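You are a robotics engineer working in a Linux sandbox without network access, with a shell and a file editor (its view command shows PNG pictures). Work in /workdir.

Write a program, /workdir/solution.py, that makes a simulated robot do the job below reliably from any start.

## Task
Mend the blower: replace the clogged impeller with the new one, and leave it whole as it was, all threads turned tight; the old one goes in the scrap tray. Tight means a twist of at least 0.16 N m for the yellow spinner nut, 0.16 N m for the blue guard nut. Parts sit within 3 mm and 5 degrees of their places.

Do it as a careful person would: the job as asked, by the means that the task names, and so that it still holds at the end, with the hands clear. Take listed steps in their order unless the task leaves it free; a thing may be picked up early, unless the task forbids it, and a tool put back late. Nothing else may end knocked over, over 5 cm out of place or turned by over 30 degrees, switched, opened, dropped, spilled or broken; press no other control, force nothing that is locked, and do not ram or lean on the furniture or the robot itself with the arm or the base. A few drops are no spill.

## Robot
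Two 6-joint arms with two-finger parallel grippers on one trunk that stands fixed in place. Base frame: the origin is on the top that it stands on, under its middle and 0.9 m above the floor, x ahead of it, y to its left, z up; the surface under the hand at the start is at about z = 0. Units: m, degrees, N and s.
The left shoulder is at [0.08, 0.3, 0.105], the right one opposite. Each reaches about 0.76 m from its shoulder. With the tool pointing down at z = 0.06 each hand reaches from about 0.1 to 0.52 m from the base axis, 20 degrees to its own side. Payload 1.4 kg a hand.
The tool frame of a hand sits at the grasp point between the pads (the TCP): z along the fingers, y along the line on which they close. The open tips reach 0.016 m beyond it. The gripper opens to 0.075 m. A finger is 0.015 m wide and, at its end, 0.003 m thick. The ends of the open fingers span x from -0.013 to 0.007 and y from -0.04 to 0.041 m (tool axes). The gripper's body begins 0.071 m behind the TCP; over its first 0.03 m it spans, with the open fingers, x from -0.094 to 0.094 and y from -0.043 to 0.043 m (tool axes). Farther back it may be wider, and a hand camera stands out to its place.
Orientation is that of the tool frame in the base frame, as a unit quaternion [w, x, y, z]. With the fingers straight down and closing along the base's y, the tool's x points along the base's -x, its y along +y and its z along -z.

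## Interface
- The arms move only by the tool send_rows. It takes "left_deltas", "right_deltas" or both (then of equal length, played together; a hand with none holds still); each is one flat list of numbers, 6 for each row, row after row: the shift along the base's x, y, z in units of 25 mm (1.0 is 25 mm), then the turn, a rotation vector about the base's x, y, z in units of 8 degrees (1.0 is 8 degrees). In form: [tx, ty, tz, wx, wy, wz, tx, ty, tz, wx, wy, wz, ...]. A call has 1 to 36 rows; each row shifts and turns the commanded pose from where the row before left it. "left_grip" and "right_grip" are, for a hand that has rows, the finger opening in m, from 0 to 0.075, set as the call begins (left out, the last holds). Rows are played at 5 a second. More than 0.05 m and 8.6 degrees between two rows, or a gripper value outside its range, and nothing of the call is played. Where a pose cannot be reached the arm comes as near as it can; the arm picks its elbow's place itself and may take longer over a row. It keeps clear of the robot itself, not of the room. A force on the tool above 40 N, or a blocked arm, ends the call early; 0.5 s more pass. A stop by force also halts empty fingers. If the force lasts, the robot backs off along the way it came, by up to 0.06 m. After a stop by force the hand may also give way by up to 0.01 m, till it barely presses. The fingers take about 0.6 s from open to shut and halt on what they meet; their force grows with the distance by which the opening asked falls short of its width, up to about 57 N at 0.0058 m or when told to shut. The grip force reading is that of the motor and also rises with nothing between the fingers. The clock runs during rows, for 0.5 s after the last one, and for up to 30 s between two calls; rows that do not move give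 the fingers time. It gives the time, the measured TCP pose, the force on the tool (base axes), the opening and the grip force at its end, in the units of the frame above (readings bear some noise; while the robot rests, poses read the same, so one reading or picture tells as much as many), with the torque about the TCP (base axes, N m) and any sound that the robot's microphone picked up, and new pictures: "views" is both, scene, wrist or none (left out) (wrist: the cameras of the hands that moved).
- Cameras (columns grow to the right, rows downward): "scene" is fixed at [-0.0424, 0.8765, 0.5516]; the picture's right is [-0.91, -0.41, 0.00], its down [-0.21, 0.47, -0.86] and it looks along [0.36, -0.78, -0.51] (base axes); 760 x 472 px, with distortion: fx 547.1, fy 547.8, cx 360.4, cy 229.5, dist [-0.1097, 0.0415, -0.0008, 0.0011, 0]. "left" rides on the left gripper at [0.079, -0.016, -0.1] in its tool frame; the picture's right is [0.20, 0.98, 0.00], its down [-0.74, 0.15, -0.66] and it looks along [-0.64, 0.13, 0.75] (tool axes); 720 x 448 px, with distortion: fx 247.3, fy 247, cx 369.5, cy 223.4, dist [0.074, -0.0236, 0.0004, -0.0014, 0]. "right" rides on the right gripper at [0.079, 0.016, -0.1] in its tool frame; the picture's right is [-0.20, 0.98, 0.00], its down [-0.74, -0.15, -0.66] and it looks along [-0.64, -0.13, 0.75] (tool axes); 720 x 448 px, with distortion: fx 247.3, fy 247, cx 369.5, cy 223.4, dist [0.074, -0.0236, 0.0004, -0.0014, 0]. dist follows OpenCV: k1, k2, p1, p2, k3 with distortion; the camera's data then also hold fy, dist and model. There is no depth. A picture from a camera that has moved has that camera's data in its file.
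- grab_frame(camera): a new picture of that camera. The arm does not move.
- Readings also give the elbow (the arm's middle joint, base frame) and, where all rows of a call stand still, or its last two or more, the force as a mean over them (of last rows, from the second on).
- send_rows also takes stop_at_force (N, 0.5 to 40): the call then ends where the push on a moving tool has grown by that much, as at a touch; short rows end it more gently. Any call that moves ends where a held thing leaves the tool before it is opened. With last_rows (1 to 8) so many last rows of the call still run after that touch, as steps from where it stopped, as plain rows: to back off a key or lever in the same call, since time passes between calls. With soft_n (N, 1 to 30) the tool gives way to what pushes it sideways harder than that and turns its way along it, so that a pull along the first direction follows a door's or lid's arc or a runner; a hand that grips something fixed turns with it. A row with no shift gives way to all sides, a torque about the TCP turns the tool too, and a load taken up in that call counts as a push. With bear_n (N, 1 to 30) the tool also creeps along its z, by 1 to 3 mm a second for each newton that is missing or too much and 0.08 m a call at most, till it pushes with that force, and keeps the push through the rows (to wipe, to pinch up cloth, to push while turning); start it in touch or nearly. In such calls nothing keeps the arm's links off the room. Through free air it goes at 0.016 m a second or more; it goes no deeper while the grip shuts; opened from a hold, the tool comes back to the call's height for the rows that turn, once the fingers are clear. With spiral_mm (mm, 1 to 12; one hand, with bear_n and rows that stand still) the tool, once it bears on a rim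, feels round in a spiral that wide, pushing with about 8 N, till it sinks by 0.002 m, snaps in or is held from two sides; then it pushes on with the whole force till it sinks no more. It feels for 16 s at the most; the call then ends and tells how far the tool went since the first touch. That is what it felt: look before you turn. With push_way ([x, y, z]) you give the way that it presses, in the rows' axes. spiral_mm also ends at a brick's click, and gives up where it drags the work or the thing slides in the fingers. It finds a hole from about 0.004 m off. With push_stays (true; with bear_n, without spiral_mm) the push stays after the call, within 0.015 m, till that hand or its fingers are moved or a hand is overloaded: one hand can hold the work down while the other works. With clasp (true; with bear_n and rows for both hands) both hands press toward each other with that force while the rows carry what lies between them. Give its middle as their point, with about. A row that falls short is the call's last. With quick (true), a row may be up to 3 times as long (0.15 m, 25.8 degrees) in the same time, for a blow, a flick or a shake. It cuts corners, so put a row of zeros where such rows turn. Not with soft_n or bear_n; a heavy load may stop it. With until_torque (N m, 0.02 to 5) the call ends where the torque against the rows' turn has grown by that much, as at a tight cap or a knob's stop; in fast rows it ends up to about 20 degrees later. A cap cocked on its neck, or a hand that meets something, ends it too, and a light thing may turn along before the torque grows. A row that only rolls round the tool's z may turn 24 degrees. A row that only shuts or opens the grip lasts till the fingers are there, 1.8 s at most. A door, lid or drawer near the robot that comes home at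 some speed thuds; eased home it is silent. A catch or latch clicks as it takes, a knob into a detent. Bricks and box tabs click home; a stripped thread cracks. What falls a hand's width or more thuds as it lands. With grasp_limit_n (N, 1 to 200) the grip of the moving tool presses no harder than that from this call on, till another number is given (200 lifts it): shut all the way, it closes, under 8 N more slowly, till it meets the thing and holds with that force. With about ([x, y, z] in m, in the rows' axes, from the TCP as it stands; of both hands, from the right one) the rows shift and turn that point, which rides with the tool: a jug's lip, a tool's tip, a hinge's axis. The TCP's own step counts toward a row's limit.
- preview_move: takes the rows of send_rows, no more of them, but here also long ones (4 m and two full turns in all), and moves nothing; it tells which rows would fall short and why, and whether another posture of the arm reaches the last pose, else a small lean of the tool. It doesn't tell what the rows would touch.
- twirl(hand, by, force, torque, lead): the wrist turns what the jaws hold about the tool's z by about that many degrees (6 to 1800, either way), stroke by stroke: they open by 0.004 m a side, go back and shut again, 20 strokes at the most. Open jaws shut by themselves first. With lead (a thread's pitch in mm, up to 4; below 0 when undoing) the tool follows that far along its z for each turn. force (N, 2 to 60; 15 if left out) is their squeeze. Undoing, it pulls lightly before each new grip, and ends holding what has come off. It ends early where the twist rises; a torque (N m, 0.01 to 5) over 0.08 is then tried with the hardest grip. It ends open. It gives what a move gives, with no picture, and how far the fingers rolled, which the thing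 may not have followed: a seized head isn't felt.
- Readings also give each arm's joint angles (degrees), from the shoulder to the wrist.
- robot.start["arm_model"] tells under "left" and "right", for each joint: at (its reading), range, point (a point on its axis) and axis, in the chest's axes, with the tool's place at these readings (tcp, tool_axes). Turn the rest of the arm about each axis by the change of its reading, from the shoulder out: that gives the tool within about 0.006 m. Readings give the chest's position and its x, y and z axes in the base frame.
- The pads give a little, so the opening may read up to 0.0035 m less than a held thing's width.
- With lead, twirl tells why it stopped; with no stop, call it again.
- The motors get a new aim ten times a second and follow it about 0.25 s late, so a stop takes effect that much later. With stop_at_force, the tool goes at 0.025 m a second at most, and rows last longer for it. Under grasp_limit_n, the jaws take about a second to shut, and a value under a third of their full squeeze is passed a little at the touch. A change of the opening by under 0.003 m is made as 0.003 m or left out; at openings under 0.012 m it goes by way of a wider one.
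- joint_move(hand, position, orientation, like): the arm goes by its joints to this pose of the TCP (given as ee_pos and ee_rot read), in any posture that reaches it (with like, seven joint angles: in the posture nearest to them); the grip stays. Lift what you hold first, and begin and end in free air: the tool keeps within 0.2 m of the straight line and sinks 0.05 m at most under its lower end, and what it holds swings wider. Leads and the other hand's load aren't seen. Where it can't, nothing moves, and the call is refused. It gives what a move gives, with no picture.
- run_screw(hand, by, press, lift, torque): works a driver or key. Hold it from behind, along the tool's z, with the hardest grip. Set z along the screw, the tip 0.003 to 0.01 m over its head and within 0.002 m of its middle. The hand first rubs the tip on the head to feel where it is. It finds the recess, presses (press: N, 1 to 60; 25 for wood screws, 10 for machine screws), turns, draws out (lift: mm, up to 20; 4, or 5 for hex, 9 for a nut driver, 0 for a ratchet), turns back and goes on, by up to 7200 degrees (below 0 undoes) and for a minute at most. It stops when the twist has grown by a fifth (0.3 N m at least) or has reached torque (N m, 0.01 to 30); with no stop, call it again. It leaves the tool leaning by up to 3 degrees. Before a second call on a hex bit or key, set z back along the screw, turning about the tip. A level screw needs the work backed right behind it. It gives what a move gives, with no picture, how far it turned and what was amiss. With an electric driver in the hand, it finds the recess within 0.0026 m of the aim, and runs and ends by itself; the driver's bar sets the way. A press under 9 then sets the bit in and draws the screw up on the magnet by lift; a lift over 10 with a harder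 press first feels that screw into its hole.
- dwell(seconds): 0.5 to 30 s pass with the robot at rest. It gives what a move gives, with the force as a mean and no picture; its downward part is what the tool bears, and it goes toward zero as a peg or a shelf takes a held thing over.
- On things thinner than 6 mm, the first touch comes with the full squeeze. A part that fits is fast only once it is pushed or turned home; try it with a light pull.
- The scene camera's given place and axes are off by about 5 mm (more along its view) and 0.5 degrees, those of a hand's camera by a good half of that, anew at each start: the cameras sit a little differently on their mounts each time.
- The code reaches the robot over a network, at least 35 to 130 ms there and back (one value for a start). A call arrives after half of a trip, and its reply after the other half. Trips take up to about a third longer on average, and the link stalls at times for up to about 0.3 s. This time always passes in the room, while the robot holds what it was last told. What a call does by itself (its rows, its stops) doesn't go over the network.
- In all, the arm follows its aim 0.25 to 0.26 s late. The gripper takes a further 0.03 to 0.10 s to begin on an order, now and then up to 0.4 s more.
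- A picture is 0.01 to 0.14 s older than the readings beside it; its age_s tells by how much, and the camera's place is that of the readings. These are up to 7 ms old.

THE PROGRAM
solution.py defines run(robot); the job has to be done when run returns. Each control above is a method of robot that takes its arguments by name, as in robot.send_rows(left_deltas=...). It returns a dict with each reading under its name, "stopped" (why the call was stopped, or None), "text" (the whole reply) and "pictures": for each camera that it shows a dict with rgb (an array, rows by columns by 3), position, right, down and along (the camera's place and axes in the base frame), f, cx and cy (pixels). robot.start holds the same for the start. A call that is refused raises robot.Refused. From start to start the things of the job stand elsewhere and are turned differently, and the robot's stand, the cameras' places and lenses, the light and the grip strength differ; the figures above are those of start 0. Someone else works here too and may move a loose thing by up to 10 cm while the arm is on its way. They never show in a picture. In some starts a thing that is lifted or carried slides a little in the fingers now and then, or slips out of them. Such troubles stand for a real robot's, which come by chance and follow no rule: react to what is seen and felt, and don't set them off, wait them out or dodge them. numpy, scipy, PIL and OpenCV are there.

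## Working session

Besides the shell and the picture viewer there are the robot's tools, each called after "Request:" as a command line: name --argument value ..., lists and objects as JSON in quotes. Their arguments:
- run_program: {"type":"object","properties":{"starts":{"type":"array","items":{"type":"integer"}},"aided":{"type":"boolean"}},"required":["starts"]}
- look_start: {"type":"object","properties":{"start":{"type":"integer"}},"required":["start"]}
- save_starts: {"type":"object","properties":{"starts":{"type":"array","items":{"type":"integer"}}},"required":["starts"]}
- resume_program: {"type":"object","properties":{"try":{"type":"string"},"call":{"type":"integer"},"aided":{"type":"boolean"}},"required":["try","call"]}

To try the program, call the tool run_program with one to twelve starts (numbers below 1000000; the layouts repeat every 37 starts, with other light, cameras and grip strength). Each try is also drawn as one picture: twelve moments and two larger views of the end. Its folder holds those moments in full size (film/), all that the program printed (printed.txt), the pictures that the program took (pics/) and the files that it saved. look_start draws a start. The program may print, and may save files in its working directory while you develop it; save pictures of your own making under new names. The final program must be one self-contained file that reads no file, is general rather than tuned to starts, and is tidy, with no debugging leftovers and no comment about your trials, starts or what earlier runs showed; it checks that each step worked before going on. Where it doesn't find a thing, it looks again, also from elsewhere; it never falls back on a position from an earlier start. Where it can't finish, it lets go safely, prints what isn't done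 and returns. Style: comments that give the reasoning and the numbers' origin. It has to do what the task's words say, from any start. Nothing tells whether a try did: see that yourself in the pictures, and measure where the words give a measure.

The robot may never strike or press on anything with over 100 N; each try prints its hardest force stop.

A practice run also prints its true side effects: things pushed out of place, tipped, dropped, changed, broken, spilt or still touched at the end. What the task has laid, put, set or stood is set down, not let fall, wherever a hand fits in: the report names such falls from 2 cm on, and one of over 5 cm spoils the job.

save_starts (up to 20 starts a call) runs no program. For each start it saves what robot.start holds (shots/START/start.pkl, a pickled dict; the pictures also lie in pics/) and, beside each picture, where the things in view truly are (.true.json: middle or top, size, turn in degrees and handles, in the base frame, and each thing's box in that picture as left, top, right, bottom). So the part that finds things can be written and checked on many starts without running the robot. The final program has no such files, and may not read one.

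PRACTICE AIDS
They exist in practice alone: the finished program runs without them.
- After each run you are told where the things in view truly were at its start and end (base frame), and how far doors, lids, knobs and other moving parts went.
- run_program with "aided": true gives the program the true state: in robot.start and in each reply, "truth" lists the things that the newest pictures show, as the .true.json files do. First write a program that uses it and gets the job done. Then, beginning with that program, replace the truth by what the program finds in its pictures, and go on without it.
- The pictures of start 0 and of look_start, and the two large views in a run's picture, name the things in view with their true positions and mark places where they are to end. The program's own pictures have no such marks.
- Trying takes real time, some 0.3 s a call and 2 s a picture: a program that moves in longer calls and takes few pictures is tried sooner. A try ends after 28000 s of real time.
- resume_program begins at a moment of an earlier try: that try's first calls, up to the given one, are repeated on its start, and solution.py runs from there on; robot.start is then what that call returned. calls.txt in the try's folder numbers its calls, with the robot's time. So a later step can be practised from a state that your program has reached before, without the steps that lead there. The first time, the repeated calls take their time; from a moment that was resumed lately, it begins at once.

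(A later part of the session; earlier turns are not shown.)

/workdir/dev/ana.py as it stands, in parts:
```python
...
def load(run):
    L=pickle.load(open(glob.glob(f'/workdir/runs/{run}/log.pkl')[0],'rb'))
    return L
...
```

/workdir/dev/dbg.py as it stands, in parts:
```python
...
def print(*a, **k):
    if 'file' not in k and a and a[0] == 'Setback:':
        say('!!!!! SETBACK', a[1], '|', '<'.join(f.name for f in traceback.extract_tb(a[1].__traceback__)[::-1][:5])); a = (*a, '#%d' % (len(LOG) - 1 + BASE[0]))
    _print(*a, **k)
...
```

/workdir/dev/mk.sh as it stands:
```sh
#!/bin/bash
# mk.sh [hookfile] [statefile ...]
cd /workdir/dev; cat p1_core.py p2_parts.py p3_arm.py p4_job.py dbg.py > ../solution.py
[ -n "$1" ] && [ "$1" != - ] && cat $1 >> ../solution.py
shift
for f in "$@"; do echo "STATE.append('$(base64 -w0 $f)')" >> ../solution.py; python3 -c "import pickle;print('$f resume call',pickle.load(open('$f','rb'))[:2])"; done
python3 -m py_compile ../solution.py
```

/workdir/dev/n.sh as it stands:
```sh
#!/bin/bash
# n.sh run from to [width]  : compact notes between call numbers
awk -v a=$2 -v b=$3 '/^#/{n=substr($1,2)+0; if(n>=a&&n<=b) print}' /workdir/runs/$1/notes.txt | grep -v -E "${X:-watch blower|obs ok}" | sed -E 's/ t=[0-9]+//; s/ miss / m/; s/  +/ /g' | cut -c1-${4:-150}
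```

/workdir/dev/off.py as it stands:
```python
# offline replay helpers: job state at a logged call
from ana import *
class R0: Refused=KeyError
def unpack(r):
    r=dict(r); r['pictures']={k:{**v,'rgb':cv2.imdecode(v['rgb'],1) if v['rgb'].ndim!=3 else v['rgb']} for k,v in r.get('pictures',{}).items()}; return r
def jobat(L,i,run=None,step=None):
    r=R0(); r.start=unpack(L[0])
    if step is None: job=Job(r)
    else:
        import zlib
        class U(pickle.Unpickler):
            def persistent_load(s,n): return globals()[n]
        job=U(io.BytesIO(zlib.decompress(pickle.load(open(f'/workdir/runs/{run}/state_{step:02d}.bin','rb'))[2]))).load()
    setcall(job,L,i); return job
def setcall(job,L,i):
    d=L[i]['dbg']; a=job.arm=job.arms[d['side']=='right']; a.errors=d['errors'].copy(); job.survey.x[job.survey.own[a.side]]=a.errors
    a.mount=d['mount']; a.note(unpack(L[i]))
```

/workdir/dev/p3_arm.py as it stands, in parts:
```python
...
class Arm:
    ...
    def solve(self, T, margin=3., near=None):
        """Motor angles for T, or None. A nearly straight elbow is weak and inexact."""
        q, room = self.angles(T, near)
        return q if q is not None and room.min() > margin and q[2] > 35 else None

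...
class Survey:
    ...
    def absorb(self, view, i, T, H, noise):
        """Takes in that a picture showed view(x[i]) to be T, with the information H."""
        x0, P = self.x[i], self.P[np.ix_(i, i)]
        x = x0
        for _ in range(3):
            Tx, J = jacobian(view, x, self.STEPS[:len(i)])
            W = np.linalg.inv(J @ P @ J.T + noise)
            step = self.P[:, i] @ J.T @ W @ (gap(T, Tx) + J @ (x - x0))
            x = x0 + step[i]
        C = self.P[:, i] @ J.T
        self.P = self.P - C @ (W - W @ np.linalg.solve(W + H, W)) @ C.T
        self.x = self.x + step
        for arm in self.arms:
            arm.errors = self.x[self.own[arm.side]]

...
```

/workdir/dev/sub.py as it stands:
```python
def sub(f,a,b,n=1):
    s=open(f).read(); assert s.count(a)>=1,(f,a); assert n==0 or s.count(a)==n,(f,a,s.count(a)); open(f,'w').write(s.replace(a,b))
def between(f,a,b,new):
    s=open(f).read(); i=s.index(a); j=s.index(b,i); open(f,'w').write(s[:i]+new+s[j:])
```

Request:
resume_program --try "012_start0" --call 323 --aided true

```text
start 0: the program ran to its end; ended at 991 s after 188 calls; force stops 0; side effects: none; picture: runs/013_start0/film.png
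truly, at the start (base frame, m): spare hood blower middle [0.292, 0.127, 0.064], turned -51.0 degrees; new impeller middle [0.218, 0.414, 0.026], turned 67.0 degrees; grey inlet guard middle [0.284, 0.121, 0.128], turned -51.0 degrees; yellow spinner nut middle [0.284, 0.121, 0.093], turned -51.0 degrees; blue guard nut middle [0.221, 0.197, 0.129], turned -51.0 degrees; blue guard nut middle [0.346, 0.045, 0.129], turned -51.0 degrees; clogged impeller middle [0.284, 0.121, 0.075], turned -51.0 degrees; scrap tray top [0.437, 0.417, 0.004], turned -86.0 degrees; new grease filter middle [0.39, -0.293, 0.004], its own corners [[0.212, -0.033, 0.005], [0.212, -0.555, 0.005], [0.569, -0.555, 0.005], [0.569, -0.032, 0.005]], 100% lying open; new carbon filter middle [0.378, -0.305, 0.002], its own corners [[0.199, -0.045, 0.002], [0.2, -0.567, 0.002], [0.557, -0.567, 0.002], [0.558, -0.044, 0.002]], 100% lying open; scrap tray middle [0.437, 0.417, 0.015], turned -86.0 degrees; saucepan middle [0.635, 0.28, 0.067], turned -90.0 degrees; scrubbing brush middle [0.665, -0.26, 0.042], turned -95.0 degrees; sponge middle [0.655, -0.393, 0.016]; washing-up liquid middle [0.68, -0.14, 0.113], turned -80.0 degrees; measuring jug middle [0.65, 0.56, 0.073], turned 110.0 degrees
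truly, at the end (base frame, m): spare hood blower middle [0.291, 0.128, 0.064], turned -51.0 degrees; new impeller middle [0.283, 0.122, 0.075], turned -7.0 degrees; grey inlet guard middle [0.283, 0.122, 0.128], turned -51.0 degrees; blue guard nut middle [0.221, 0.198, 0.129], turned -72.0 degrees; blue guard nut middle [0.345, 0.046, 0.129], turned 21.0 degrees; clogged impeller middle [0.431, 0.416, 0.03], turned -35.0 degrees; top drawer unit drawer middle [0.157, -0.477, -0.122], slid to 0.0 (shut 0.0, open 0.475); scrap tray middle [0.437, 0.417, 0.015], turned -86.0 degrees; new carbon filter middle [0.378, -0.305, 0.002], its own corners [[0.199, -0.045, 0.002], [0.2, -0.567, 0.002], [0.557, -0.567, 0.002], [0.558, -0.044, 0.002]], 100% lying open; new grease filter middle [0.39, -0.293, 0.004], its own corners [[0.212, -0.033, 0.005], [0.212, -0.555, 0.005], [0.569, -0.555, 0.005], [0.569, -0.032, 0.005]], 100% lying open
truly, parts that move: top drawer unit drawer slides from 0 (shut) to 475 (open) mm: 0 at the start, 0 to 0 on the way, 0 at the end; dial turns from 0 (shut) to 355 (open) degrees: 0 at the start, 0 to 0 on the way, 0 at the end
Setback: the blower is not where it was #443
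ended at step 12 991.0
```

```bash
cd /workdir/dev; cat ../runs/013_start0/printed.txt | tail -5; X='obs ok' ./n.sh 013_start0 323 372 170
```

```text
Setback: the blower is not where it was #443
ended at step 12 991.0
#323 ===== 9 fit the guard
#324 travel<approach l [287.4 121.2 199.8] y24 l12 m[0.1 0.2 -0.2 0.1 0.3 0.3] F [0.0 -0.1 -2.1] Mz -0.01 w41.8 
#325 travel<approach l [177.9 573.9 201.0] y68 l15 m[-0.7 -1.4 1.0 -0.0 -0.2 0.8] F [-0.3 -0.2 -0.9] Mz 0.06 w41.8 
#326 travel<approach l [178.1 574.5 77.6] y67 l5 m[-0.4 -0.8 0.3 0.2 -0.0 0.7] F [-0.8 0.2 1.3] Mz 0.00 w41.8 P 
#326 watch guard True est-truth [1.7 0.2 0.3] yaw 55/55 tilt 0
#327 travel<approach l [178.6 573.3 39.0] y67 l5 m[-1.0 -2.0 -0.2 0.2 -0.1 0.9] F [-0.2 -0.2 0.5] Mz -0.01 w41.8 P 
#327 watch guard True est-truth [2.2 0.5 0.4] yaw 55/55 tilt 0
#328 approach<pick l [179.2 573.3 18.9] y67 l5 m[-1.0 -2.2 1.5 -0.0 -0.0 0.6] F [0.8 0.5 1.1] Mz -0.03 w41.8 
#329 settle<approach l [179.6 575.2 16.6] y67 l5 m[-0.6 -0.3 -0.8 -0.2 0.1 0.3] F [-0.5 -0.9 0.4] Mz 0.01 w41.8 
#330 settle<approach l [181.6 577.0 17.5] y67 l5 m[1.4 1.5 0.1 -0.0 0.0 0.1] F [-0.9 0.1 -0.2] Mz 0.01 w41.8 
#331 settle<approach l [180.4 575.7 16.6] y66 l5 m[0.2 0.2 -0.8 -0.2 0.1 -0.3] F [0.5 1.9 -0.1] Mz 0.00 w41.8 
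#332 pick<take l [180.3 575.3 16.5] y66 l5 m[0.1 -0.2 -0.9 0.1 0.1 -0.2] F [0.2 0.3 0.1] Mz -0.03 w26.7 
#333 lift<pick l [180.2 576.6 40.2] y66 l5 m[-0.0 1.1 -2.2 0.1 0.2 -0.1] F [-0.1 0.7 -2.6] Mz 0.04 w26.7 P 
#333 held share 0.79 n 157 chi 0 [-0.6 -0.1 -1.0 -0.4 -0.3 -0.1] to seat [-106.3 456.8 -90.9 0.6 -0.2 105.3] tilt 0.6 est-truth [1.5 2.0 1.1] yaw 55/55 tilt 0
#334 travel<line_up l [180.3 577.8 198.5] y66 l15 m[0.1 1.2 -1.4 0.1 0.1 -0.0] F [-0.8 -0.1 -1.4] Mz -0.02 w26.7 
#335 travel<line_up l [286.1 121.9 199.9] y-39 l14 m[-0.5 1.2 -0.1 0.1 0.4 0.5] F [2.2 -0.6 1.1] Mz 0.02 w26.7 
#336 travel<line_up l [286.6 121.1 168.8] y-39 l8 m[0.1 0.4 0.7 -0.2 -0.4 0.4] F [0.4 0.5 1.0] Mz 0.02 w26.7 
#337 observe<watch l [286.4 121.4 168.3] y-39 l8 m[-0.2 0.7 0.3 -0.2 -0.3 0.4] F [0.4 -0.2 -0.0] Mz -0.02 w26.7 P 
#337 watch blower True est-truth [3.0 -0.1 -85.0] yaw -51/-85 tilt 0
#337 held share 0.81 n 161 chi 0 [0.2 -0.0 -0.3 -0.0 0.1 -0.1] to seat [1.1 -0.5 37.6 -1.7 -2.2 0.5] tilt 2.7 est-truth [2.7 -0.2 0.6] yaw -50/-50 tilt 3
#338 travel<line_up l [285.7 121.2 149.1] y-39 l5 m[-0.3 -0.1 0.4 0.1 -0.1 0.4] F [0.8 -1.2 1.1] Mz 0.02 w26.7 
#339 observe<watch l [286.0 121.5 149.1] y-39 l5 m[-0.0 0.2 0.3 -0.0 -0.1 0.4] F [0.0 0.2 -0.5] Mz 0.01 w26.7 P 
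#339 watch blower True est-truth [3.0 -0.2 -85.0] yaw -51/-85 tilt 0
#339 held share 0.89 n 177 chi 0 [0.0 -0.0 -0.0 -0.0 0.0 -0.0] to seat [0.0 0.4 18.3 -0.0 -0.1 0.5] tilt 0.1 est-truth [3.0 0.2 0.3] yaw -50/-50 tilt 0
#340 line_up<slide_on l [286.1 121.4 144.4] y-39 l5 m[0.1 0.2 -0.8 0.1 0.0 0.6] F [0.5 -1.0 0.0] Mz 0.02 w26.7 
#341 lower<slide_on l [285.9 121.2 143.2] y-39 l5 m[-0.0 0.1 -0.5 0.1 0.0 0.6] F [1.6 -1.0 -1.6] Mz -0.05 w26.7 
#342 lower<slide_on l [286.0 121.2 141.6] y-39 l5 m[0.1 0.1 -0.6 0.2 0.0 0.8] F [0.3 -0.9 -0.6] Mz -0.06 w26.7 
#343 lower<slide_on l [285.8 121.2 140.3] y-39 l5 m[-0.1 0.2 -0.4 0.2 0.2 1.0] F [0.9 -1.6 0.3] Mz 0.00 w26.7 
#344 lower<slide_on l [286.3 121.4 137.6] y-39 l5 m[0.3 0.4 -1.6 0.0 0.1 0.7] F [0.8 -2.1 -0.4] Mz 0.02 w26.7 
#345 lower<slide_on l [286.4 121.8 136.8] y-39 l5 m[0.4 0.8 -0.9 0.0 0.1 0.9] F [1.0 -0.9 -0.3] Mz 0.06 w26.7 
#346 lower<slide_on l [286.5 121.2 135.4] y-39 l5 m[0.7 0.5 -0.9 0.0 0.1 0.8] F [0.2 -0.4 0.2] Mz -0.02 w26.7 
#347 lower<slide_on l [286.5 121.3 134.3] y-39 l5 m[1.0 0.7 -0.5 0.1 0.1 1.0] F [1.0 -1.7 0.1] Mz 0.03 w26.7 
#348 lower<slide_on l [285.8 121.4 132.7] y-40 l5 m[0.4 0.9 -0.6 0.1 0.1 1.0] F [0.1 -0.2 -0.9] Mz 0.00 w26.7 
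#349 lower<slide_on l [285.7 121.3 131.7] y-40 l5 m[0.2 1.0 -0.1 0.3 0.2 1.1] F [0.4 -1.2 0.8] Mz -0.01 w26.7 
#350 lower<slide_on l [285.7 121.2 131.1] y-40 l5 m[0.1 1.0 0.8 0.1 0.0 1.0] F [3.8 -2.4 7.5] Mz 0.08 w26.7 
#351 see_held<slide_on l [285.9 121.3 130.7] y-40 l5 m[0.3 1.0 0.5 0.1 0.0 1.1] F [2.5 -1.4 7.0] Mz 0.07 w26.7 P 
#351 held share 0.85 n 168 chi 0 [0.1 -0.0 -0.0 0.1 0.3 -0.0] to seat [-0.1 0.1 0.0 -0.1 0.1 -0.5] tilt 0.1 est-truth [2.9 -1.1 0.0] yaw -51/-51 tilt 0
#352 let_go<slide_on l [285.7 121.1 131.2] y-40 l5 m[0.1 0.9 0.5 0.1 0.0 1.0] F [0.1 0.4 4.0] Mz 0.05 w26.7 
#353 let_go<slide_on l [285.9 121.3 131.5] y-40 l5 m[0.3 1.1 0.8 0.1 -0.1 1.2] F [0.3 0.3 0.0] Mz 0.00 w41.8 
#354 let_go<slide_on l [285.2 120.4 150.5] y-40 l5 m[-0.3 0.1 -0.2 0.0 -0.0 0.6] F [-2.2 3.0 -1.7] Mz -0.02 w41.8 
#355 let_go<slide_on l [285.8 120.7 189.7] y-40 l10 m[0.2 0.5 -1.0 -0.1 0.1 0.8] F [-1.1 0.9 -1.0] Mz 0.02 w41.8 P 
#355 watch blower True est-truth [3.5 0.6 -85.0] yaw -51/-84 tilt 0
#355 ===== 10 screw the first guard nut on tight
#356 travel<approach l [350.1 278.1 198.5] y-4 l13 m[0.7 -0.2 -1.5 0.1 -0.0 0.6] F [-2.2 1.1 -2.2] Mz -0.02 w41.8 
#357 travel<approach l [349.1 278.3 71.9] y-4 l5 m[-0.4 0.0 -1.4 0.0 -0.4 0.6] F [-0.2 0.6 1.3] Mz 0.04 w41.8 P 
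#357 watch blue nut True est-truth [3.6 0.2 -0.3] yaw -4/-80 tilt 0
#358 travel<approach l [349.9 280.7 34.4] y-4 l5 m[0.2 1.5 -0.8 0.0 -0.3 0.5] F [-0.7 0.1 1.3] Mz 0.00 w41.8 P 
#358 watch blue nut True est-truth [3.8 0.3 -0.5] yaw -4/-80 tilt 0
#359 approach<pick l [349.5 279.9 13.6] y-4 l5 m[-0.3 0.6 0.5 0.1 -0.2 0.3] F [-1.2 -0.6 1.0] Mz 0.02 w41.8 
#360 pick<take l [349.3 280.0 12.7] y-3 l5 m[-0.5 0.7 -0.3 0.1 -0.2 0.7] F [-0.3 -0.2 0.2] Mz 0.02 w24.1 
#361 lift<pick l [348.6 279.8 36.5] y-4 l5 m[-1.2 0.5 -1.5 0.0 -0.2 0.6] F [1.3 -0.4 -0.5] Mz 0.02 w24.1 P 
#361 held share 0.79 n 23 chi 0 [-1.4 -0.0 2.1 0.1 0.4 -0.0] to seat [125.9 82.0 -99.2 0.1 0.5 47.5] tilt 0.5 est-truth [4.8 0.7 -1.7] yaw -4/-79 tilt 0
#362 travel<line_up l [348.4 280.5 198.7] y-3 l13 m[-0.2 0.6 -1.3 -0.1 0.1 0.4] F [-2.6 0.8 -3.0] Mz -0.02 w24.1 
#363 travel<line_up l [223.5 196.6 200.0] y46 l19 m[0.3 0.5 0.0 -0.0 0.5 0.7] F [1.5 0.1 1.1] Mz -0.02 w23.8 
#364 travel<line_up l [222.8 196.7 168.0] y46 l11 m[-0.4 0.6 -0.2 -0.1 -0.1 0.5] F [1.1 0.2 1.8] Mz -0.02 w23.8 
#365 observe<watch l [222.7 196.7 167.9] y46 l11 m[-0.5 0.6 -0.3 -0.1 -0.1 0.4] F [0.2 0.2 0.5] Mz -0.01 w23.8 P 
#365 watch blower True est-truth [3.5 0.3 -85.0] yaw -51/-84 tilt 0
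#365 held share 0.79 n 22 chi 0 [-0.3 0.0 0.3 0.0 0.3 -0.0] to seat [1.5 0.2 32.2 -8.4 -2.1 97.4] tilt 7.6 est-truth [4.4 1.1 -2.3] yaw 46/-29 tilt 8
#366 travel<line_up l [221.9 195.4 150.1] y47 l6 m[-1.2 -0.2 0.7 -0.1 0.1 0.8] F [0.2 1.7 0.1] Mz -0.03 w23.8 
#367 settle<line_up l [222.6 195.9 149.3] y47 l6 m[-0.5 0.3 -0.1 -0.1 0.1 0.5] F [0.4 0.6 0.4] Mz 0.01 w23.8 
#368 observe<watch l [222.5 195.7 149.4] y46 l6 m[-0.6 0.2 -0.0 -0.1 0.0 0.4] F [-0.4 0.1 0.3] Mz 0.00 w23.8 P 
#368 watch blower True est-truth [3.4 0.1 -85.0] yaw -51/-84 tilt 0
#368 held share 0.70 n 19 chi 0 [0.1 0.1 -0.1 -0.0 0.2 0.0] to seat [-0.5 0.4 13.5 -0.1 0.3 97.4] tilt 0.3 est-truth [4.1 1.6 -3.0] yaw 47/-29 tilt 1
#369 line_up<start_thread l [223.1 195.4 145.4] y46 l6 m[0.3 0.2 -0.5 0.0 0.0 0.2] F [-1.4 -0.5 -0.3] Mz 0.03 w23.8 
#370 lower<start_thread l [223.1 195.7 143.6] y46 l6 m[0.3 0.5 -0.8 0.1 0.1 0.2] F [0.9 -0.6 0.6] Mz 0.00 w23.8 
#371 lower<start_thread l [223.1 195.8 142.4] y46 l6 m[0.3 0.8 -0.5 0.2 0.1 0.4] F [0.5 0.2 0.8] Mz 0.01 w23.8 
#372 lower<start_thread l [223.4 196.2 139.8] y46 l6 m[0.7 1.4 -1.6 0.5 0.2 0.6] F [-0.1 -0.9 -0.8] Mz -0.01 w23.5 
```

View /workdir/runs/013_start0/film.png

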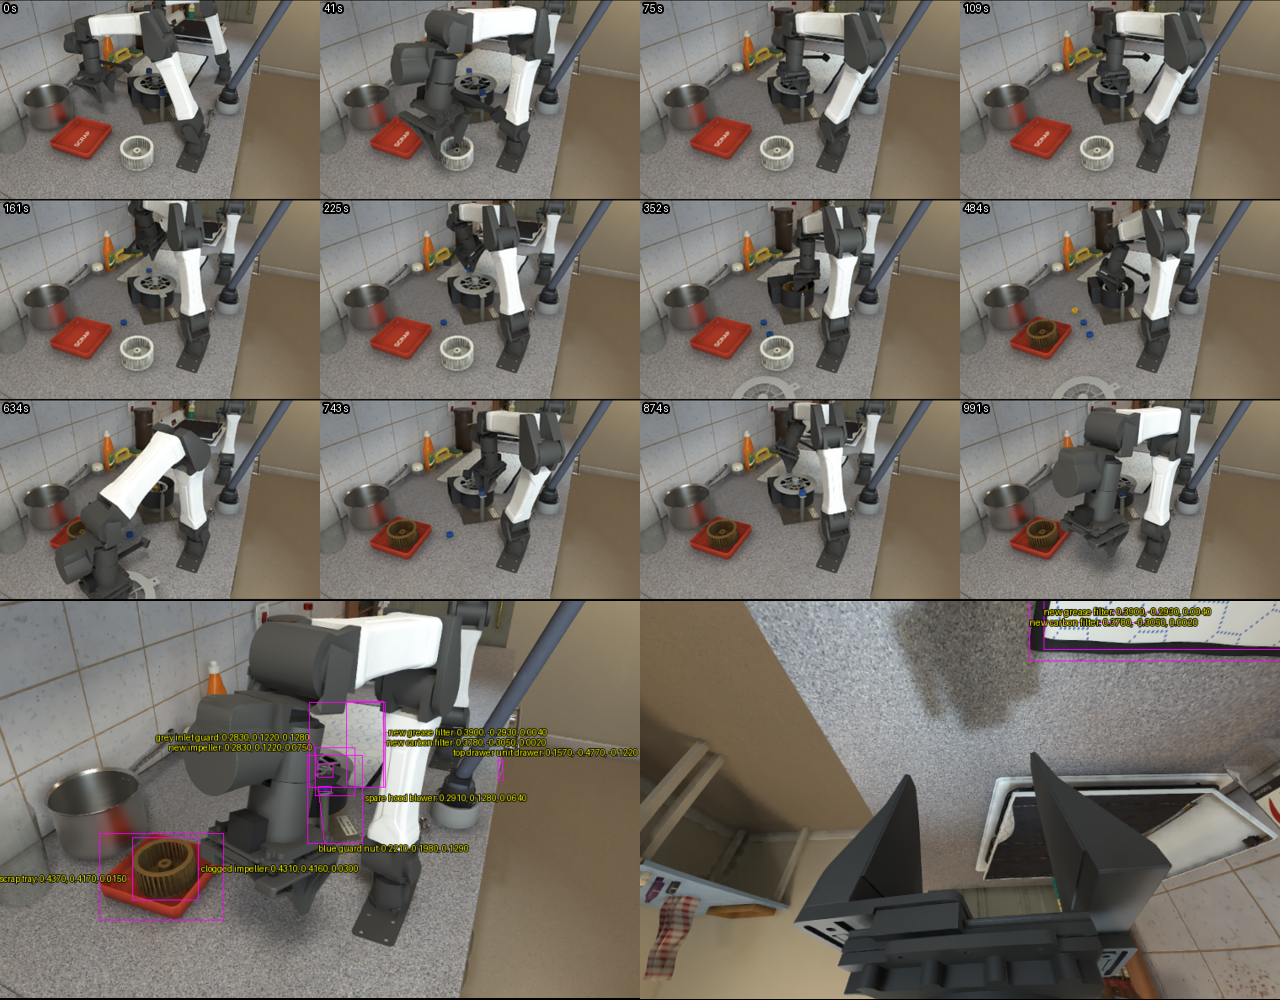

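```bash
cd /workdir/dev; X='xxx' ./n.sh 013_start0 434 452 170; echo; ./n.sh 013_start0 372 520 170 | grep -E 'tighten|is_free|=====' | cut -c1-140
```

```text
#434 travel<approach l [279.3 424.8 73.9] y30 l20 m[-1.5 1.0 0.4 -0.1 0.1 0.4] F [-0.7 0.1 1.5] Mz 0.02 w42.0 P 
#434 obs ok share 0.76 n 34 chi 0 [0.3 0.3 0.2 0.0 -0.0 0.0] [280.4 423.4 -0.0 -0.1]
#434 watch blue nut True est-truth [2.4 1.4 -0.1] yaw -0/90 tilt 0
#435 travel<approach l [280.9 425.2 34.2] y30 l20 m[0.5 1.7 -1.2 -0.1 0.1 0.5] F [-0.3 0.3 0.8] Mz 0.01 w42.0 P 
#435 obs ok share 0.89 n 39 chi 0 [-1.3 -0.3 0.5 0.0 -0.0 -0.0] [281.2 423.5 -0.0 -0.3]
#435 watch blue nut True est-truth [3.2 1.5 -0.3] yaw -0/90 tilt 0
#436 approach<pick l [280.6 424.6 14.1] y30 l20 m[-0.6 1.1 0.9 -0.3 0.2 0.5] F [-0.4 -0.3 0.1] Mz 0.03 w42.0 
#437 settle<approach l [281.1 424.1 12.8] y29 l20 m[-0.1 0.6 -0.4 0.1 -0.2 0.1] F [0.3 0.2 0.3] Mz 0.01 w42.0 
#438 pick<take l [281.3 423.8 12.8] y29 l20 m[0.1 0.3 -0.4 0.1 -0.2 0.1] F [-0.5 0.1 -0.1] Mz -0.03 w23.5 
#439 lift<pick l [281.4 422.9 36.7] y29 l20 m[0.2 -0.6 -1.5 0.0 -0.2 0.1] F [1.2 0.2 -1.0] Mz 0.02 w23.5 P 
#439 held share 0.86 n 24 chi 0 [-0.5 -0.0 0.3 -0.0 1.1 0.0] to seat [-31.2 411.2 -97.1 0.4 1.2 98.7] tilt 1.1 est-truth [2.8 2.2 -0.6] yaw 29/91 tilt 0
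#440 travel<line_up l [281.2 423.2 198.5] y29 l20 m[-0.2 0.2 -1.5 0.1 -0.2 0.1] F [-1.2 -0.2 -1.3] Mz 0.02 w23.5 
#441 travel<line_up l [313.0 11.3 200.9] y29 l25 m[0.6 -0.3 0.9 -0.2 0.2 0.1] F [-1.6 1.5 -1.0] Mz -0.02 w23.5 
#442 travel<line_up l [312.9 10.9 164.8] y30 l23 m[0.5 -0.7 -1.4 -0.2 -0.2 0.4] F [1.7 -1.6 1.7] Mz -0.04 w23.5 
#443 observe<watch l [312.8 10.4 164.1] y30 l23 m[0.5 -1.2 -2.1 -0.2 -0.2 0.4] F [0.0 0.4 -0.3] Mz 0.04 w23.5 P 
#443 obs FAIL share 0.11 n 33 chi 26 [10.6 8.1 0.1 0.3 0.4 0.7] [278.6 103.7 -69.5 0.0]
#443 spot blower [289.4 120.9 -51.1] 185.00 est-truth [6.3 -1.1 -84.1] yaw -51/-85 tilt 0
#443 obs ok share 0.65 n 182 chi 7 [1.5 1.6 -0.3 -0.3 0.3 -0.1] [284.7 123.9 -51.5 0.0]
#443 watch blower True est-truth [1.7 1.9 -85.0] yaw -51/-85 tilt 0
#443 held share 0.89 n 25 chi 0 [0.1 0.0 -0.1 0.1 0.1 -0.1] to seat [-35.3 -34.8 30.2 -5.7 0.4 80.6] tilt 5.2 est-truth [2.0 2.0 -0.3] yaw 29/92 tilt 5
#443 !!!!! SETBACK the blower is not where it was | line_up<start_thread<screw_on<<lambda><attempt
#444 back_off<<module> l [309.2 13.2 198.7] y30 l26 m[-0.0 0.2 -1.3 -0.1 0.2 0.5] F [2.7 -3.0 1.8] Mz -0.02 w23.5 
#445 travel<line_up l [345.9 46.9 200.5] y31 l26 m[0.6 0.0 0.5 -0.3 -0.1 0.5] F [-2.3 1.9 -3.0] Mz 0.02 w23.5 
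#446 travel<line_up l [345.8 46.5 167.2] y31 l23 m[0.6 -0.4 1.1 -0.3 -0.2 0.5] F [2.7 -1.7 1.4] Mz -0.03 w23.5 
#447 observe<watch l [345.9 46.3 166.2] y31 l23 m[0.7 -0.6 0.1 -0.2 -0.2 0.6] F [-0.1 0.3 -0.6] Mz 0.03 w23.5 P 
#447 obs ok share 0.69 n 190 chi 3 [0.4 0.8 -0.3 -0.3 0.1 0.2] [282.1 125.6 -51.9 0.0]
#447 watch blower True est-truth [-0.9 3.6 -85.0] yaw -52/-85 tilt 0
#447 held share 0.93 n 26 chi 0 [-0.1 -0.2 0.1 -0.1 0.1 0.1] to seat [2.3 -1.2 32.3 -5.6 -0.2 82.5] tilt 5.1 est-truth [0.4 3.8 -1.2] yaw 31/95 tilt 5
#448 travel<line_up l [343.5 48.3 147.6] y31 l22 m[1.5 -0.0 0.4 -0.5 -0.3 0.2] F [0.8 -1.1 0.9] Mz 0.01 w23.5 
#449 settle<line_up l [342.4 48.5 147.0] y31 l22 m[0.5 0.2 -0.2 -0.1 -0.2 0.1] F [-0.9 1.8 -0.4] Mz -0.02 w23.5 
#450 observe<watch l [342.1 48.5 146.9] y31 l22 m[0.2 0.2 -0.3 -0.1 -0.1 0.1] F [-0.5 1.1 -0.3] Mz -0.02 w23.5 P 
#450 obs ok share 0.67 n 168 chi 2 [-0.3 0.2 -0.4 -0.2 0.0 0.1] [281.4 126.1 -52.1 0.0]
#450 watch blower True est-truth [-1.6 4.1 -85.0] yaw -52/-85 tilt 0
#450 held share 0.96 n 27 chi 0 [-0.1 -0.1 0.0 -0.1 -0.3 0.0] to seat [0.1 0.6 13.1 -0.1 -0.3 82.6] tilt 0.3 est-truth [-1.3 3.4 -1.4] yaw 30/95 tilt 1
#451 line_up<start_thread l [341.1 49.3 143.6] y31 l21 m[0.1 0.7 -0.1 0.2 -0.1 0.3] F [-1.9 2.0 -1.1] Mz 0.00 w23.5 
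#452 lower<start_thread l [340.1 49.2 142.5] y31 l21 m[-0.8 0.6 0.3 0.3 -0.0 0.3] F [0.1 0.0 -1.0] Mz -0.01 w23.5 

#378 is_free<start_thread l [224.4 198.2 139.5] y-109 l7 m[-0.8 -1.3 -1.7 -1.0 0.1 0.9] F [-1.0 0.3 -2.6] Mz -0.01 w23.2 P 
#379 is_free<start_thread l [224.8 198.0 140.4] y-109 l7 m[-0.4 -1.6 -2.8 -0.8 0.4 0.9] F [-0.7 0.5 -11.2] Mz 0.00 w23.2 P 
#380 is_free<start_thread l [224.8 198.1 139.3] y-109 l7 m[-0.4 -1.4 0.1 -0.8 0.1 0.9] F [1.5 -2.3 5.1] Mz 0.03 w23.2 
#380 is_free False rise 5.57 [0.2 1.2]
#407 stroke<tighten l [223.6 195.5 133.8] y-108 l6 m[-1.0 -2.2 -0.2 -0.6 0.2 1.4] F [-0.8 -1.5 0.5] Mz 0.11 w23.2 
#410 stroke<tighten l [224.2 197.0 133.7] y42 l5 m[-0.7 -0.8 -0.2 -0.2 0.1 1.3] F [-1.4 1.5 -1.0] Mz 0.11 w24.6 
#411 stroke<tighten l [224.4 197.1 133.6] y39 l5 m[-0.6 -0.7 -0.3 -0.1 0.1 1.6] F [-0.1 0.8 0.3] Mz 0.12 w24.6 
#412 stroke<tighten l [224.5 196.9 133.6] y35 l5 m[-0.4 -0.9 -0.3 -0.1 0.2 1.9] F [-1.0 1.7 -0.3] Mz 0.16 w24.6 
#413 stroke<tighten l [224.5 196.8 133.6] y31 l5 m[-0.5 -0.9 -0.3 0.1 0.4 2.1] F [-0.6 1.3 -0.4] Mz 0.20 w24.6 
#414 stroke<tighten l [224.5 196.8 133.5] y27 l5 m[-0.4 -1.0 -0.4 0.1 0.2 2.0] F [-0.2 1.0 0.6] Mz 0.22 w24.6 
#415 stroke<tighten l [225.3 197.5 133.3] y23 l5 m[0.4 -0.3 -0.6 -0.3 0.2 1.9] F [-2.1 -0.5 0.2] Mz 0.18 w24.4 
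#416 stroke<tighten l [225.7 197.1 133.3] y19 l5 m[0.8 -0.7 -0.6 -0.3 0.1 1.7] F [1.9 -0.8 1.2] Mz 0.07 w23.8 
#417 stroke<tighten l [225.8 197.2 133.3] y14 l5 m[0.9 -0.6 -0.6 -0.5 0.1 1.0] F [0.4 -0.7 2.6] Mz -0.04 w23.5 
#418 stroke<tighten l [225.4 196.6 133.5] y11 l5 m[0.5 -1.1 -0.5 -0.3 0.1 2.3] F [0.4 -2.7 1.7] Mz 0.25 w23.2 
#419 stroke<tighten l [225.4 196.6 133.6] y8 l5 m[0.5 -1.2 -0.3 -0.2 0.1 2.8] F [-0.4 -0.6 0.5] Mz 0.25 w23.2 
#420 stroke<tighten l [225.4 196.3 133.6] y4 l5 m[0.5 -1.4 -0.3 -0.0 0.1 3.0] F [0.5 -0.5 -0.5] Mz 0.32 w23.2 
#421 stroke<tighten l [225.5 196.3 133.6] y0 l5 m[0.6 -1.5 -0.3 -0.1 0.2 3.1] F [-2.6 -0.6 -0.7] Mz 0.36 w23.2 
#422 stroke<tighten l [225.6 196.3 133.6] y-3 l5 m[0.6 -1.4 -0.3 0.1 0.2 3.8] F [1.6 3.0 0.1] Mz 0.48 w22.9 
#426 ===== 11 screw the second guard nut on tight
#460 is_free<start_thread l [342.4 46.8 139.4] y-113 l22 m[-0.4 -1.9 -1.2 -0.8 0.6 0.2] F [-4.5 1.2 -5.9] Mz 0.03 w23.2 P 
#461 is_free<start_thread l [342.8 47.2 140.0] y-114 l22 m[-0.0 -1.5 -2.6 -0.6 0.7 -0.0] F [-3.2 1.4 -9.5] Mz 0.02 w23.2 P 
#462 is_free<start_thread l [342.4 46.5 139.5] y-113 l22 m[-0.5 -2.2 0.9 -0.6 0.5 0.1] F [3.3 -2.5 6.5] Mz -0.02 w23.2 
#462 is_free False rise 5.60 [0.0 1.4]
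#495 stroke<tighten l [344.4 48.0 132.9] y-5 l25 m[0.5 0.3 -0.9 -0.0 -0.1 1.5] F [3.1 -3.1 0.9] Mz 0.06 w23.2 
#496 stroke<tighten l [344.5 48.0 132.8] y-9 l25 m[0.6 0.3 -1.0 0.0 -0.2 1.6] F [3.0 -2.3 -0.4] Mz 0.16 w23.2 
#497 stroke<tighten l [344.5 47.9 132.9] y-13 l25 m[0.6 0.3 -0.9 0.0 -0.3 1.8] F [3.1 -3.0 -0.4] Mz 0.18 w23.2 
#498 stroke<tighten l [345.1 48.6 133.0] y-17 l25 m[1.2 0.9 -0.8 0.2 -0.4 1.8] F [2.3 -3.6 0.4] Mz 0.20 w23.2 
#499 stroke<tighten l [345.0 48.5 132.9] y-21 l25 m[1.1 0.8 -0.9 0.2 -0.3 2.1] F [0.1 -1.7 -2.8] Mz 0.24 w23.2 
#500 stroke<tighten l [344.9 48.4 133.0] y-25 l25 m[1.1 0.8 -0.7 -0.1 -0.1 2.1] F [3.3 -4.7 0.3] Mz 0.28 w23.2 
#501 stroke<tighten l [345.2 48.5 132.9] y-29 l25 m[1.4 0.9 -0.8 0.0 -0.2 2.2] F [-0.5 0.2 -1.8] Mz 0.21 w23.2 
#502 stroke<tighten l [344.9 48.2 133.0] y-32 l25 m[1.0 0.6 -0.8 -0.0 -0.2 2.6] F [1.8 -2.5 -0.4] Mz 0.34 w23.2 
#503 stroke<tighten l [344.8 48.0 133.1] y-36 l25 m[0.9 0.3 -0.7 -0.1 0.1 2.9] F [-0.9 0.1 -4.0] Mz 0.35 w23.2 
#504 stroke<tighten l [344.8 48.1 133.1] y-40 l25 m[1.0 0.4 -0.6 -0.1 0.2 3.3] F [0.4 -1.0 -4.1] Mz 0.35 w23.2 
#505 stroke<tighten l [344.5 47.6 132.9] y-43 l25 m[0.6 -0.0 -0.8 -0.1 0.3 3.7] F [0.4 -0.9 -0.5] Mz 0.43 w23.2 
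#506 stroke<tighten l [344.7 48.1 132.9] y-47 l25 m[0.9 0.4 -0.8 -0.5 0.0 3.6] F [1.6 -2.2 -0.6] Mz 0.49 w23.2 
#510 ===== 12 take the hands clear
#511 ===== end
```

```bash
cd /workdir/dev; X='xxx' ./n.sh 013_start0 380 433 170 | grep -E 'obs|spot|watch|let_go|travel' | cut -c1-135 | tail -42
```

```text
#385 watch blower True est-truth [3.9 0.9 -85.0] yaw -51/-84 tilt 0
#387 obs ok share 0.65 n 186 chi 1 [0.0 -0.3 0.4 0.1 0.1 -0.0] [287.1 122.0 -50.6 0.0]
#387 watch blower True est-truth [4.1 1.0 -85.0] yaw -51/-84 tilt 0
#389 obs ok share 0.63 n 181 chi 1 [0.4 0.1 0.4 0.0 0.1 0.1] [286.8 122.2 -50.7 0.0]
#389 watch blower True est-truth [3.8 1.2 -85.0] yaw -51/-84 tilt 0
#391 obs ok share 0.63 n 182 chi 1 [-0.6 -0.1 0.2 0.1 0.2 -0.2] [287.2 122.1 -50.5 0.0]
#391 watch blower True est-truth [4.2 0.1 -85.0] yaw -51/-84 tilt 0
#393 obs ok share 0.62 n 178 chi 1 [0.4 0.4 0.5 0.0 0.1 0.2] [286.8 121.7 -50.7 0.0]
#393 watch blower True est-truth [3.8 -0.3 -85.0] yaw -51/-84 tilt 0
#395 obs ok share 0.62 n 178 chi 0 [-0.1 -0.4 0.0 0.1 0.0 -0.1] [287.2 122.0 -50.6 0.0]
#395 watch blower True est-truth [4.2 -0.0 -85.0] yaw -51/-84 tilt 0
#397 obs ok share 0.62 n 178 chi 0 [0.3 -0.1 0.2 0.0 -0.0 -0.0] [287.1 122.2 -50.6 0.0]
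#397 watch blower True est-truth [4.1 0.2 -85.0] yaw -51/-84 tilt 0
#399 obs ok share 0.62 n 178 chi 0 [-0.1 0.4 -0.3 0.1 0.0 -0.1] [286.9 122.0 -50.6 0.0]
#399 watch blower True est-truth [3.9 -0.0 -85.0] yaw -51/-84 tilt 0
#401 obs ok share 0.62 n 178 chi 0 [0.1 -0.3 0.3 0.0 0.0 0.0] [287.0 122.2 -50.6 0.0]
#401 watch blower True est-truth [4.0 0.2 -85.0] yaw -51/-84 tilt 0
#403 obs ok share 0.59 n 170 chi 0 [0.2 -0.0 0.1 0.0 0.0 -0.1] [286.9 122.4 -50.5 0.0]
#403 watch blower True est-truth [3.9 0.4 -85.0] yaw -51/-84 tilt 0
#405 obs ok share 0.62 n 176 chi 0 [-0.2 0.1 0.2 0.0 0.0 -0.1] [287.0 122.3 -50.5 0.0]
#405 watch blower True est-truth [4.0 0.3 -85.0] yaw -50/-84 tilt 0
#408 obs ok share 0.62 n 178 chi 0 [-0.1 -0.4 -0.0 0.1 0.1 0.1] [287.3 122.3 -50.6 0.0]
#408 watch blower True est-truth [4.3 0.3 -85.0] yaw -51/-85 tilt 0
#423 let_go<screw_on l [225.5 196.2 133.6] y-4 l5 m[0.6 -1.6 0.0 0.1 0.1 3.3] F [2.1 -0.4 -1.2] Mz 0.42 w22.9 
#424 let_go<screw_on l [226.2 197.5 133.5] y-6 l5 m[1.3 -0.3 -0.1 -0.1 -0.1 0.9] F [0.7 -0.7 -0.1] Mz 0.05 w42.0 
#425 let_go<screw_on l [225.9 197.6 153.6] y-7 l5 m[1.0 -0.2 -0.0 -0.2 -0.1 0.5] F [-0.9 1.3 -1.2] Mz 0.00 w42.0 
#426 let_go<screw_on l [224.8 198.1 194.9] y-7 l15 m[-0.1 0.4 1.4 -0.1 0.0 0.5] F [1.3 0.1 1.2] Mz -0.02 w42.0 P 
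#427 travel<approach l [293.8 331.2 199.6] y8 l20 m[-1.2 -0.5 -0.4 -0.1 0.3 0.6] F [1.8 -0.1 1.9] Mz -0.07 w42.0 
#428 travel<approach l [296.0 331.5 73.0] y8 l20 m[0.9 -0.1 -0.3 -0.1 -0.0 0.5] F [0.1 0.4 0.8] Mz -0.01 w42.0 P 
#428 obs FAIL share 0.33 n 15 chi 4 [9.3 -4.2 0.4 0.0 -0.0 0.2] [295.0 331.7 27.7 -0.2]
#428 spot blue nut [287.0 391.8 -0.0] 38.00 est-truth [4.0 0.8 -0.6] yaw -0/90 tilt 0
#428 obs ok share 0.83 n 38 chi 0 [0.4 0.4 0.0 0.0 0.0 0.0] [286.5 391.3 -0.0 0.0]
#428 watch blue nut True est-truth [3.5 0.3 0.0] yaw -0/90 tilt 0
#429 travel<approach l [295.6 332.4 199.7] y9 l20 m[-0.3 0.9 -0.3 -0.0 -0.2 0.4] F [-1.4 -0.3 -2.0] Mz -0.01 w42.0 
#430 travel<approach l [285.9 391.3 200.6] y22 l20 m[-0.7 0.0 0.6 -0.0 -0.1 0.4] F [-2.1 -0.6 -2.3] Mz -0.03 w42.0 
#431 travel<approach l [285.9 390.4 72.9] y22 l20 m[-0.6 -0.9 -0.6 -0.0 -0.2 0.5] F [-0.8 0.5 1.0] Mz 0.04 w42.0 P 
#431 obs FAIL share 0.16 n 7 chi 5 [1.5 -11.5 -0.2 -0.1 0.0 -0.1] [286.5 391.3 -0.0 0.0]
#431 spot blue nut [281.9 425.0 -0.0] 40.00 est-truth [3.9 3.0 -1.5] yaw -0/90 tilt 0
#431 obs ok share 0.76 n 35 chi 0 [1.1 1.0 0.1 0.0 -0.0 0.0] [280.8 423.8 -0.0 0.0]
#431 watch blue nut True est-truth [2.8 1.8 0.0] yaw -0/90 tilt 0
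#432 travel<approach l [285.9 390.5 200.5] y23 l20 m[0.2 0.2 0.5 0.0 -0.2 0.4] F [-0.7 0.3 -1.0] Mz -0.01 w42.0 
#433 travel<approach l [278.8 424.3 199.2] y30 l20 m[-2.0 0.5 -0.8 -0.2 0.2 0.6] F [-1.4 -1.1 -1.1] Mz 0.03 w42.0 
```

```bash
cd /workdir/dev; cat > v9.py <<'E'
from off import *
L=load('013_start0')
for i,r in enumerate(L):
    if 400<i+323<450:
        for f in r.get('fits',[]): print(i+323,f[1] is not None,f[3][0],f[2][30:]*([1000,1000,1,1000]*2), f[2][:6], f[2][6:9]*1000)
E
python3 v9.py
```

```text
401 True 30 [287.   122.17 -50.61   0.   350.03 279.19  -4.06  -0.47] [-0.02  0.09 -1.11  0.63  0.61  0.46] [1.18 0.35 1.8 ]
403 True 30 [286.94 122.42 -50.54   0.   350.03 279.19  -4.06  -0.47] [-0.02  0.1  -1.11  0.63  0.62  0.46] [1.18 0.35 1.8 ]
405 True 30 [286.98 122.34 -50.49   0.   350.04 279.19  -4.06  -0.47] [-0.02  0.11 -1.12  0.63  0.62  0.46] [1.17 0.35 1.8 ]
408 True 30 [287.28 122.3  -50.57   0.   350.03 279.19  -4.06  -0.47] [-0.02  0.12 -1.12  0.63  0.64  0.46] [1.18 0.35 1.8 ]
428 False 34 [287.28 122.3  -50.57   0.   295.03 331.65  27.72  -0.25] [-0.02  0.12 -1.12  0.63  0.64  0.46] [1.18 0.35 1.8 ]
428 True 34 [285.46 124.66 -52.72   0.   286.52 391.28  -0.01   0.  ] [-0.03  0.12 -1.05  0.55  0.64  0.46] [1.24 0.35 1.8 ]
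431 False 34 [285.46 124.66 -52.72   0.   286.52 391.28  -0.01   0.  ] [-0.03  0.12 -1.05  0.55  0.64  0.46] [1.24 0.35 1.8 ]
431 True 34 [281.38 130.3  -57.46   0.   280.76 423.84  -0.03   0.  ] [-0.06  0.14 -0.89  0.38  0.65  0.48] [1.38 0.36 1.8 ]
434 True 34 [277.18 137.51 -61.95   0.   280.4  423.45  -0.03  -0.09] [-0.09  0.16 -0.74  0.22  0.66  0.5 ] [1.52 0.37 1.8 ]
435 True 34 [278.64 103.71 -69.52   0.   281.19 423.51  -0.04  -0.3 ] [-0.1   0.14 -0.36 -0.14  0.62  0.46] [1.84 0.48 1.79]
443 False 30 [278.64 103.71 -69.52   0.   281.19 423.51  -0.04  -0.3 ] [-0.1   0.14 -0.36 -0.14  0.62  0.46] [1.84 0.48 1.79]
443 True 30 [284.67 123.88 -51.48   0.   315.   120.   150.     0.  ] [ 0.24  0.14 -2.37  1.95  0.52  0.27] [0.27 0.47 1.8 ]
447 True 30 [282.06 125.58 -51.86   0.   315.   120.   150.     0.  ] [ 0.47  0.14 -3.82  3.45  0.43  0.18] [-0.88  0.43  1.81]
```

```bash
cd /workdir/dev; cat > v9.py <<'E'
from off import *
import zlib
class U(pickle.Unpickler):
    def persistent_load(s,n): return globals()[n]
for run,steps in (('012_start0',(2,4,6,8,9)),('013_start0',(10,11,12))):
  for s in steps:
    job=U(io.BytesIO(zlib.decompress(pickle.load(open(f'/workdir/runs/{run}/state_{s:02d}.bin','rb'))[2]))).load()
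    P=job.survey.P; d=np.sqrt(np.abs(np.diag(P)))+1e-12; C=P/np.outer(d,d)
    print(s,'asym %.2e'%np.abs(C-C.T).max(),'mineig %.2e'%np.linalg.eigvalsh((C+C.T)/2).min(), job.survey.x[:6])
E
python3 v9.py
```

```text
2 asym 1.39e-12 mineig 0.00e+00 [ 0.08 -0.22 -0.81  0.51  0.53  0.57]
4 asym 1.12e-06 mineig -1.11e-16 [ 0.11 -0.21 -1.02  0.92  1.11  0.59]
6 asym 4.83e-06 mineig 8.21e-16 [ 0.08 -0.26 -1.03  0.99  0.49  0.46]
8 asym 1.11e-04 mineig -2.65e-121 [ 0.04 -0.17 -1.06  0.94  0.49  0.47]
9 asym 8.28e-02 mineig 7.57e-17 [ 0.06 -0.15 -1.12  0.86  0.61  0.44]
10 asym 1.74e-01 mineig -8.95e-72 [-0.03 -0.13 -0.95  0.76  0.57  0.42]
11 asym 1.71e+04 mineig -2.43e-01 [-0.02  0.12 -1.12  0.63  0.64  0.46]
12 asym 6.52e+06 mineig -2.41e+01 [ 0.65 -0.17 -2.12  2.32  0.4   0.46]
```

```bash
cd /workdir/dev; python3 - <<'E'
from sub import *
sub('p3_arm.py','''        self.P = self.P - C @ (W - W @ np.linalg.solve(W + H, W)) @ C.T
''','''        P = self.P - C @ (W - W @ np.linalg.solve(W + H, W)) @ C.T
        self.P = (P + P.T) / 2      # round-off in its symmetry would grow with every update
''')
E
./mk.sh -
```

```text
(no output)
```

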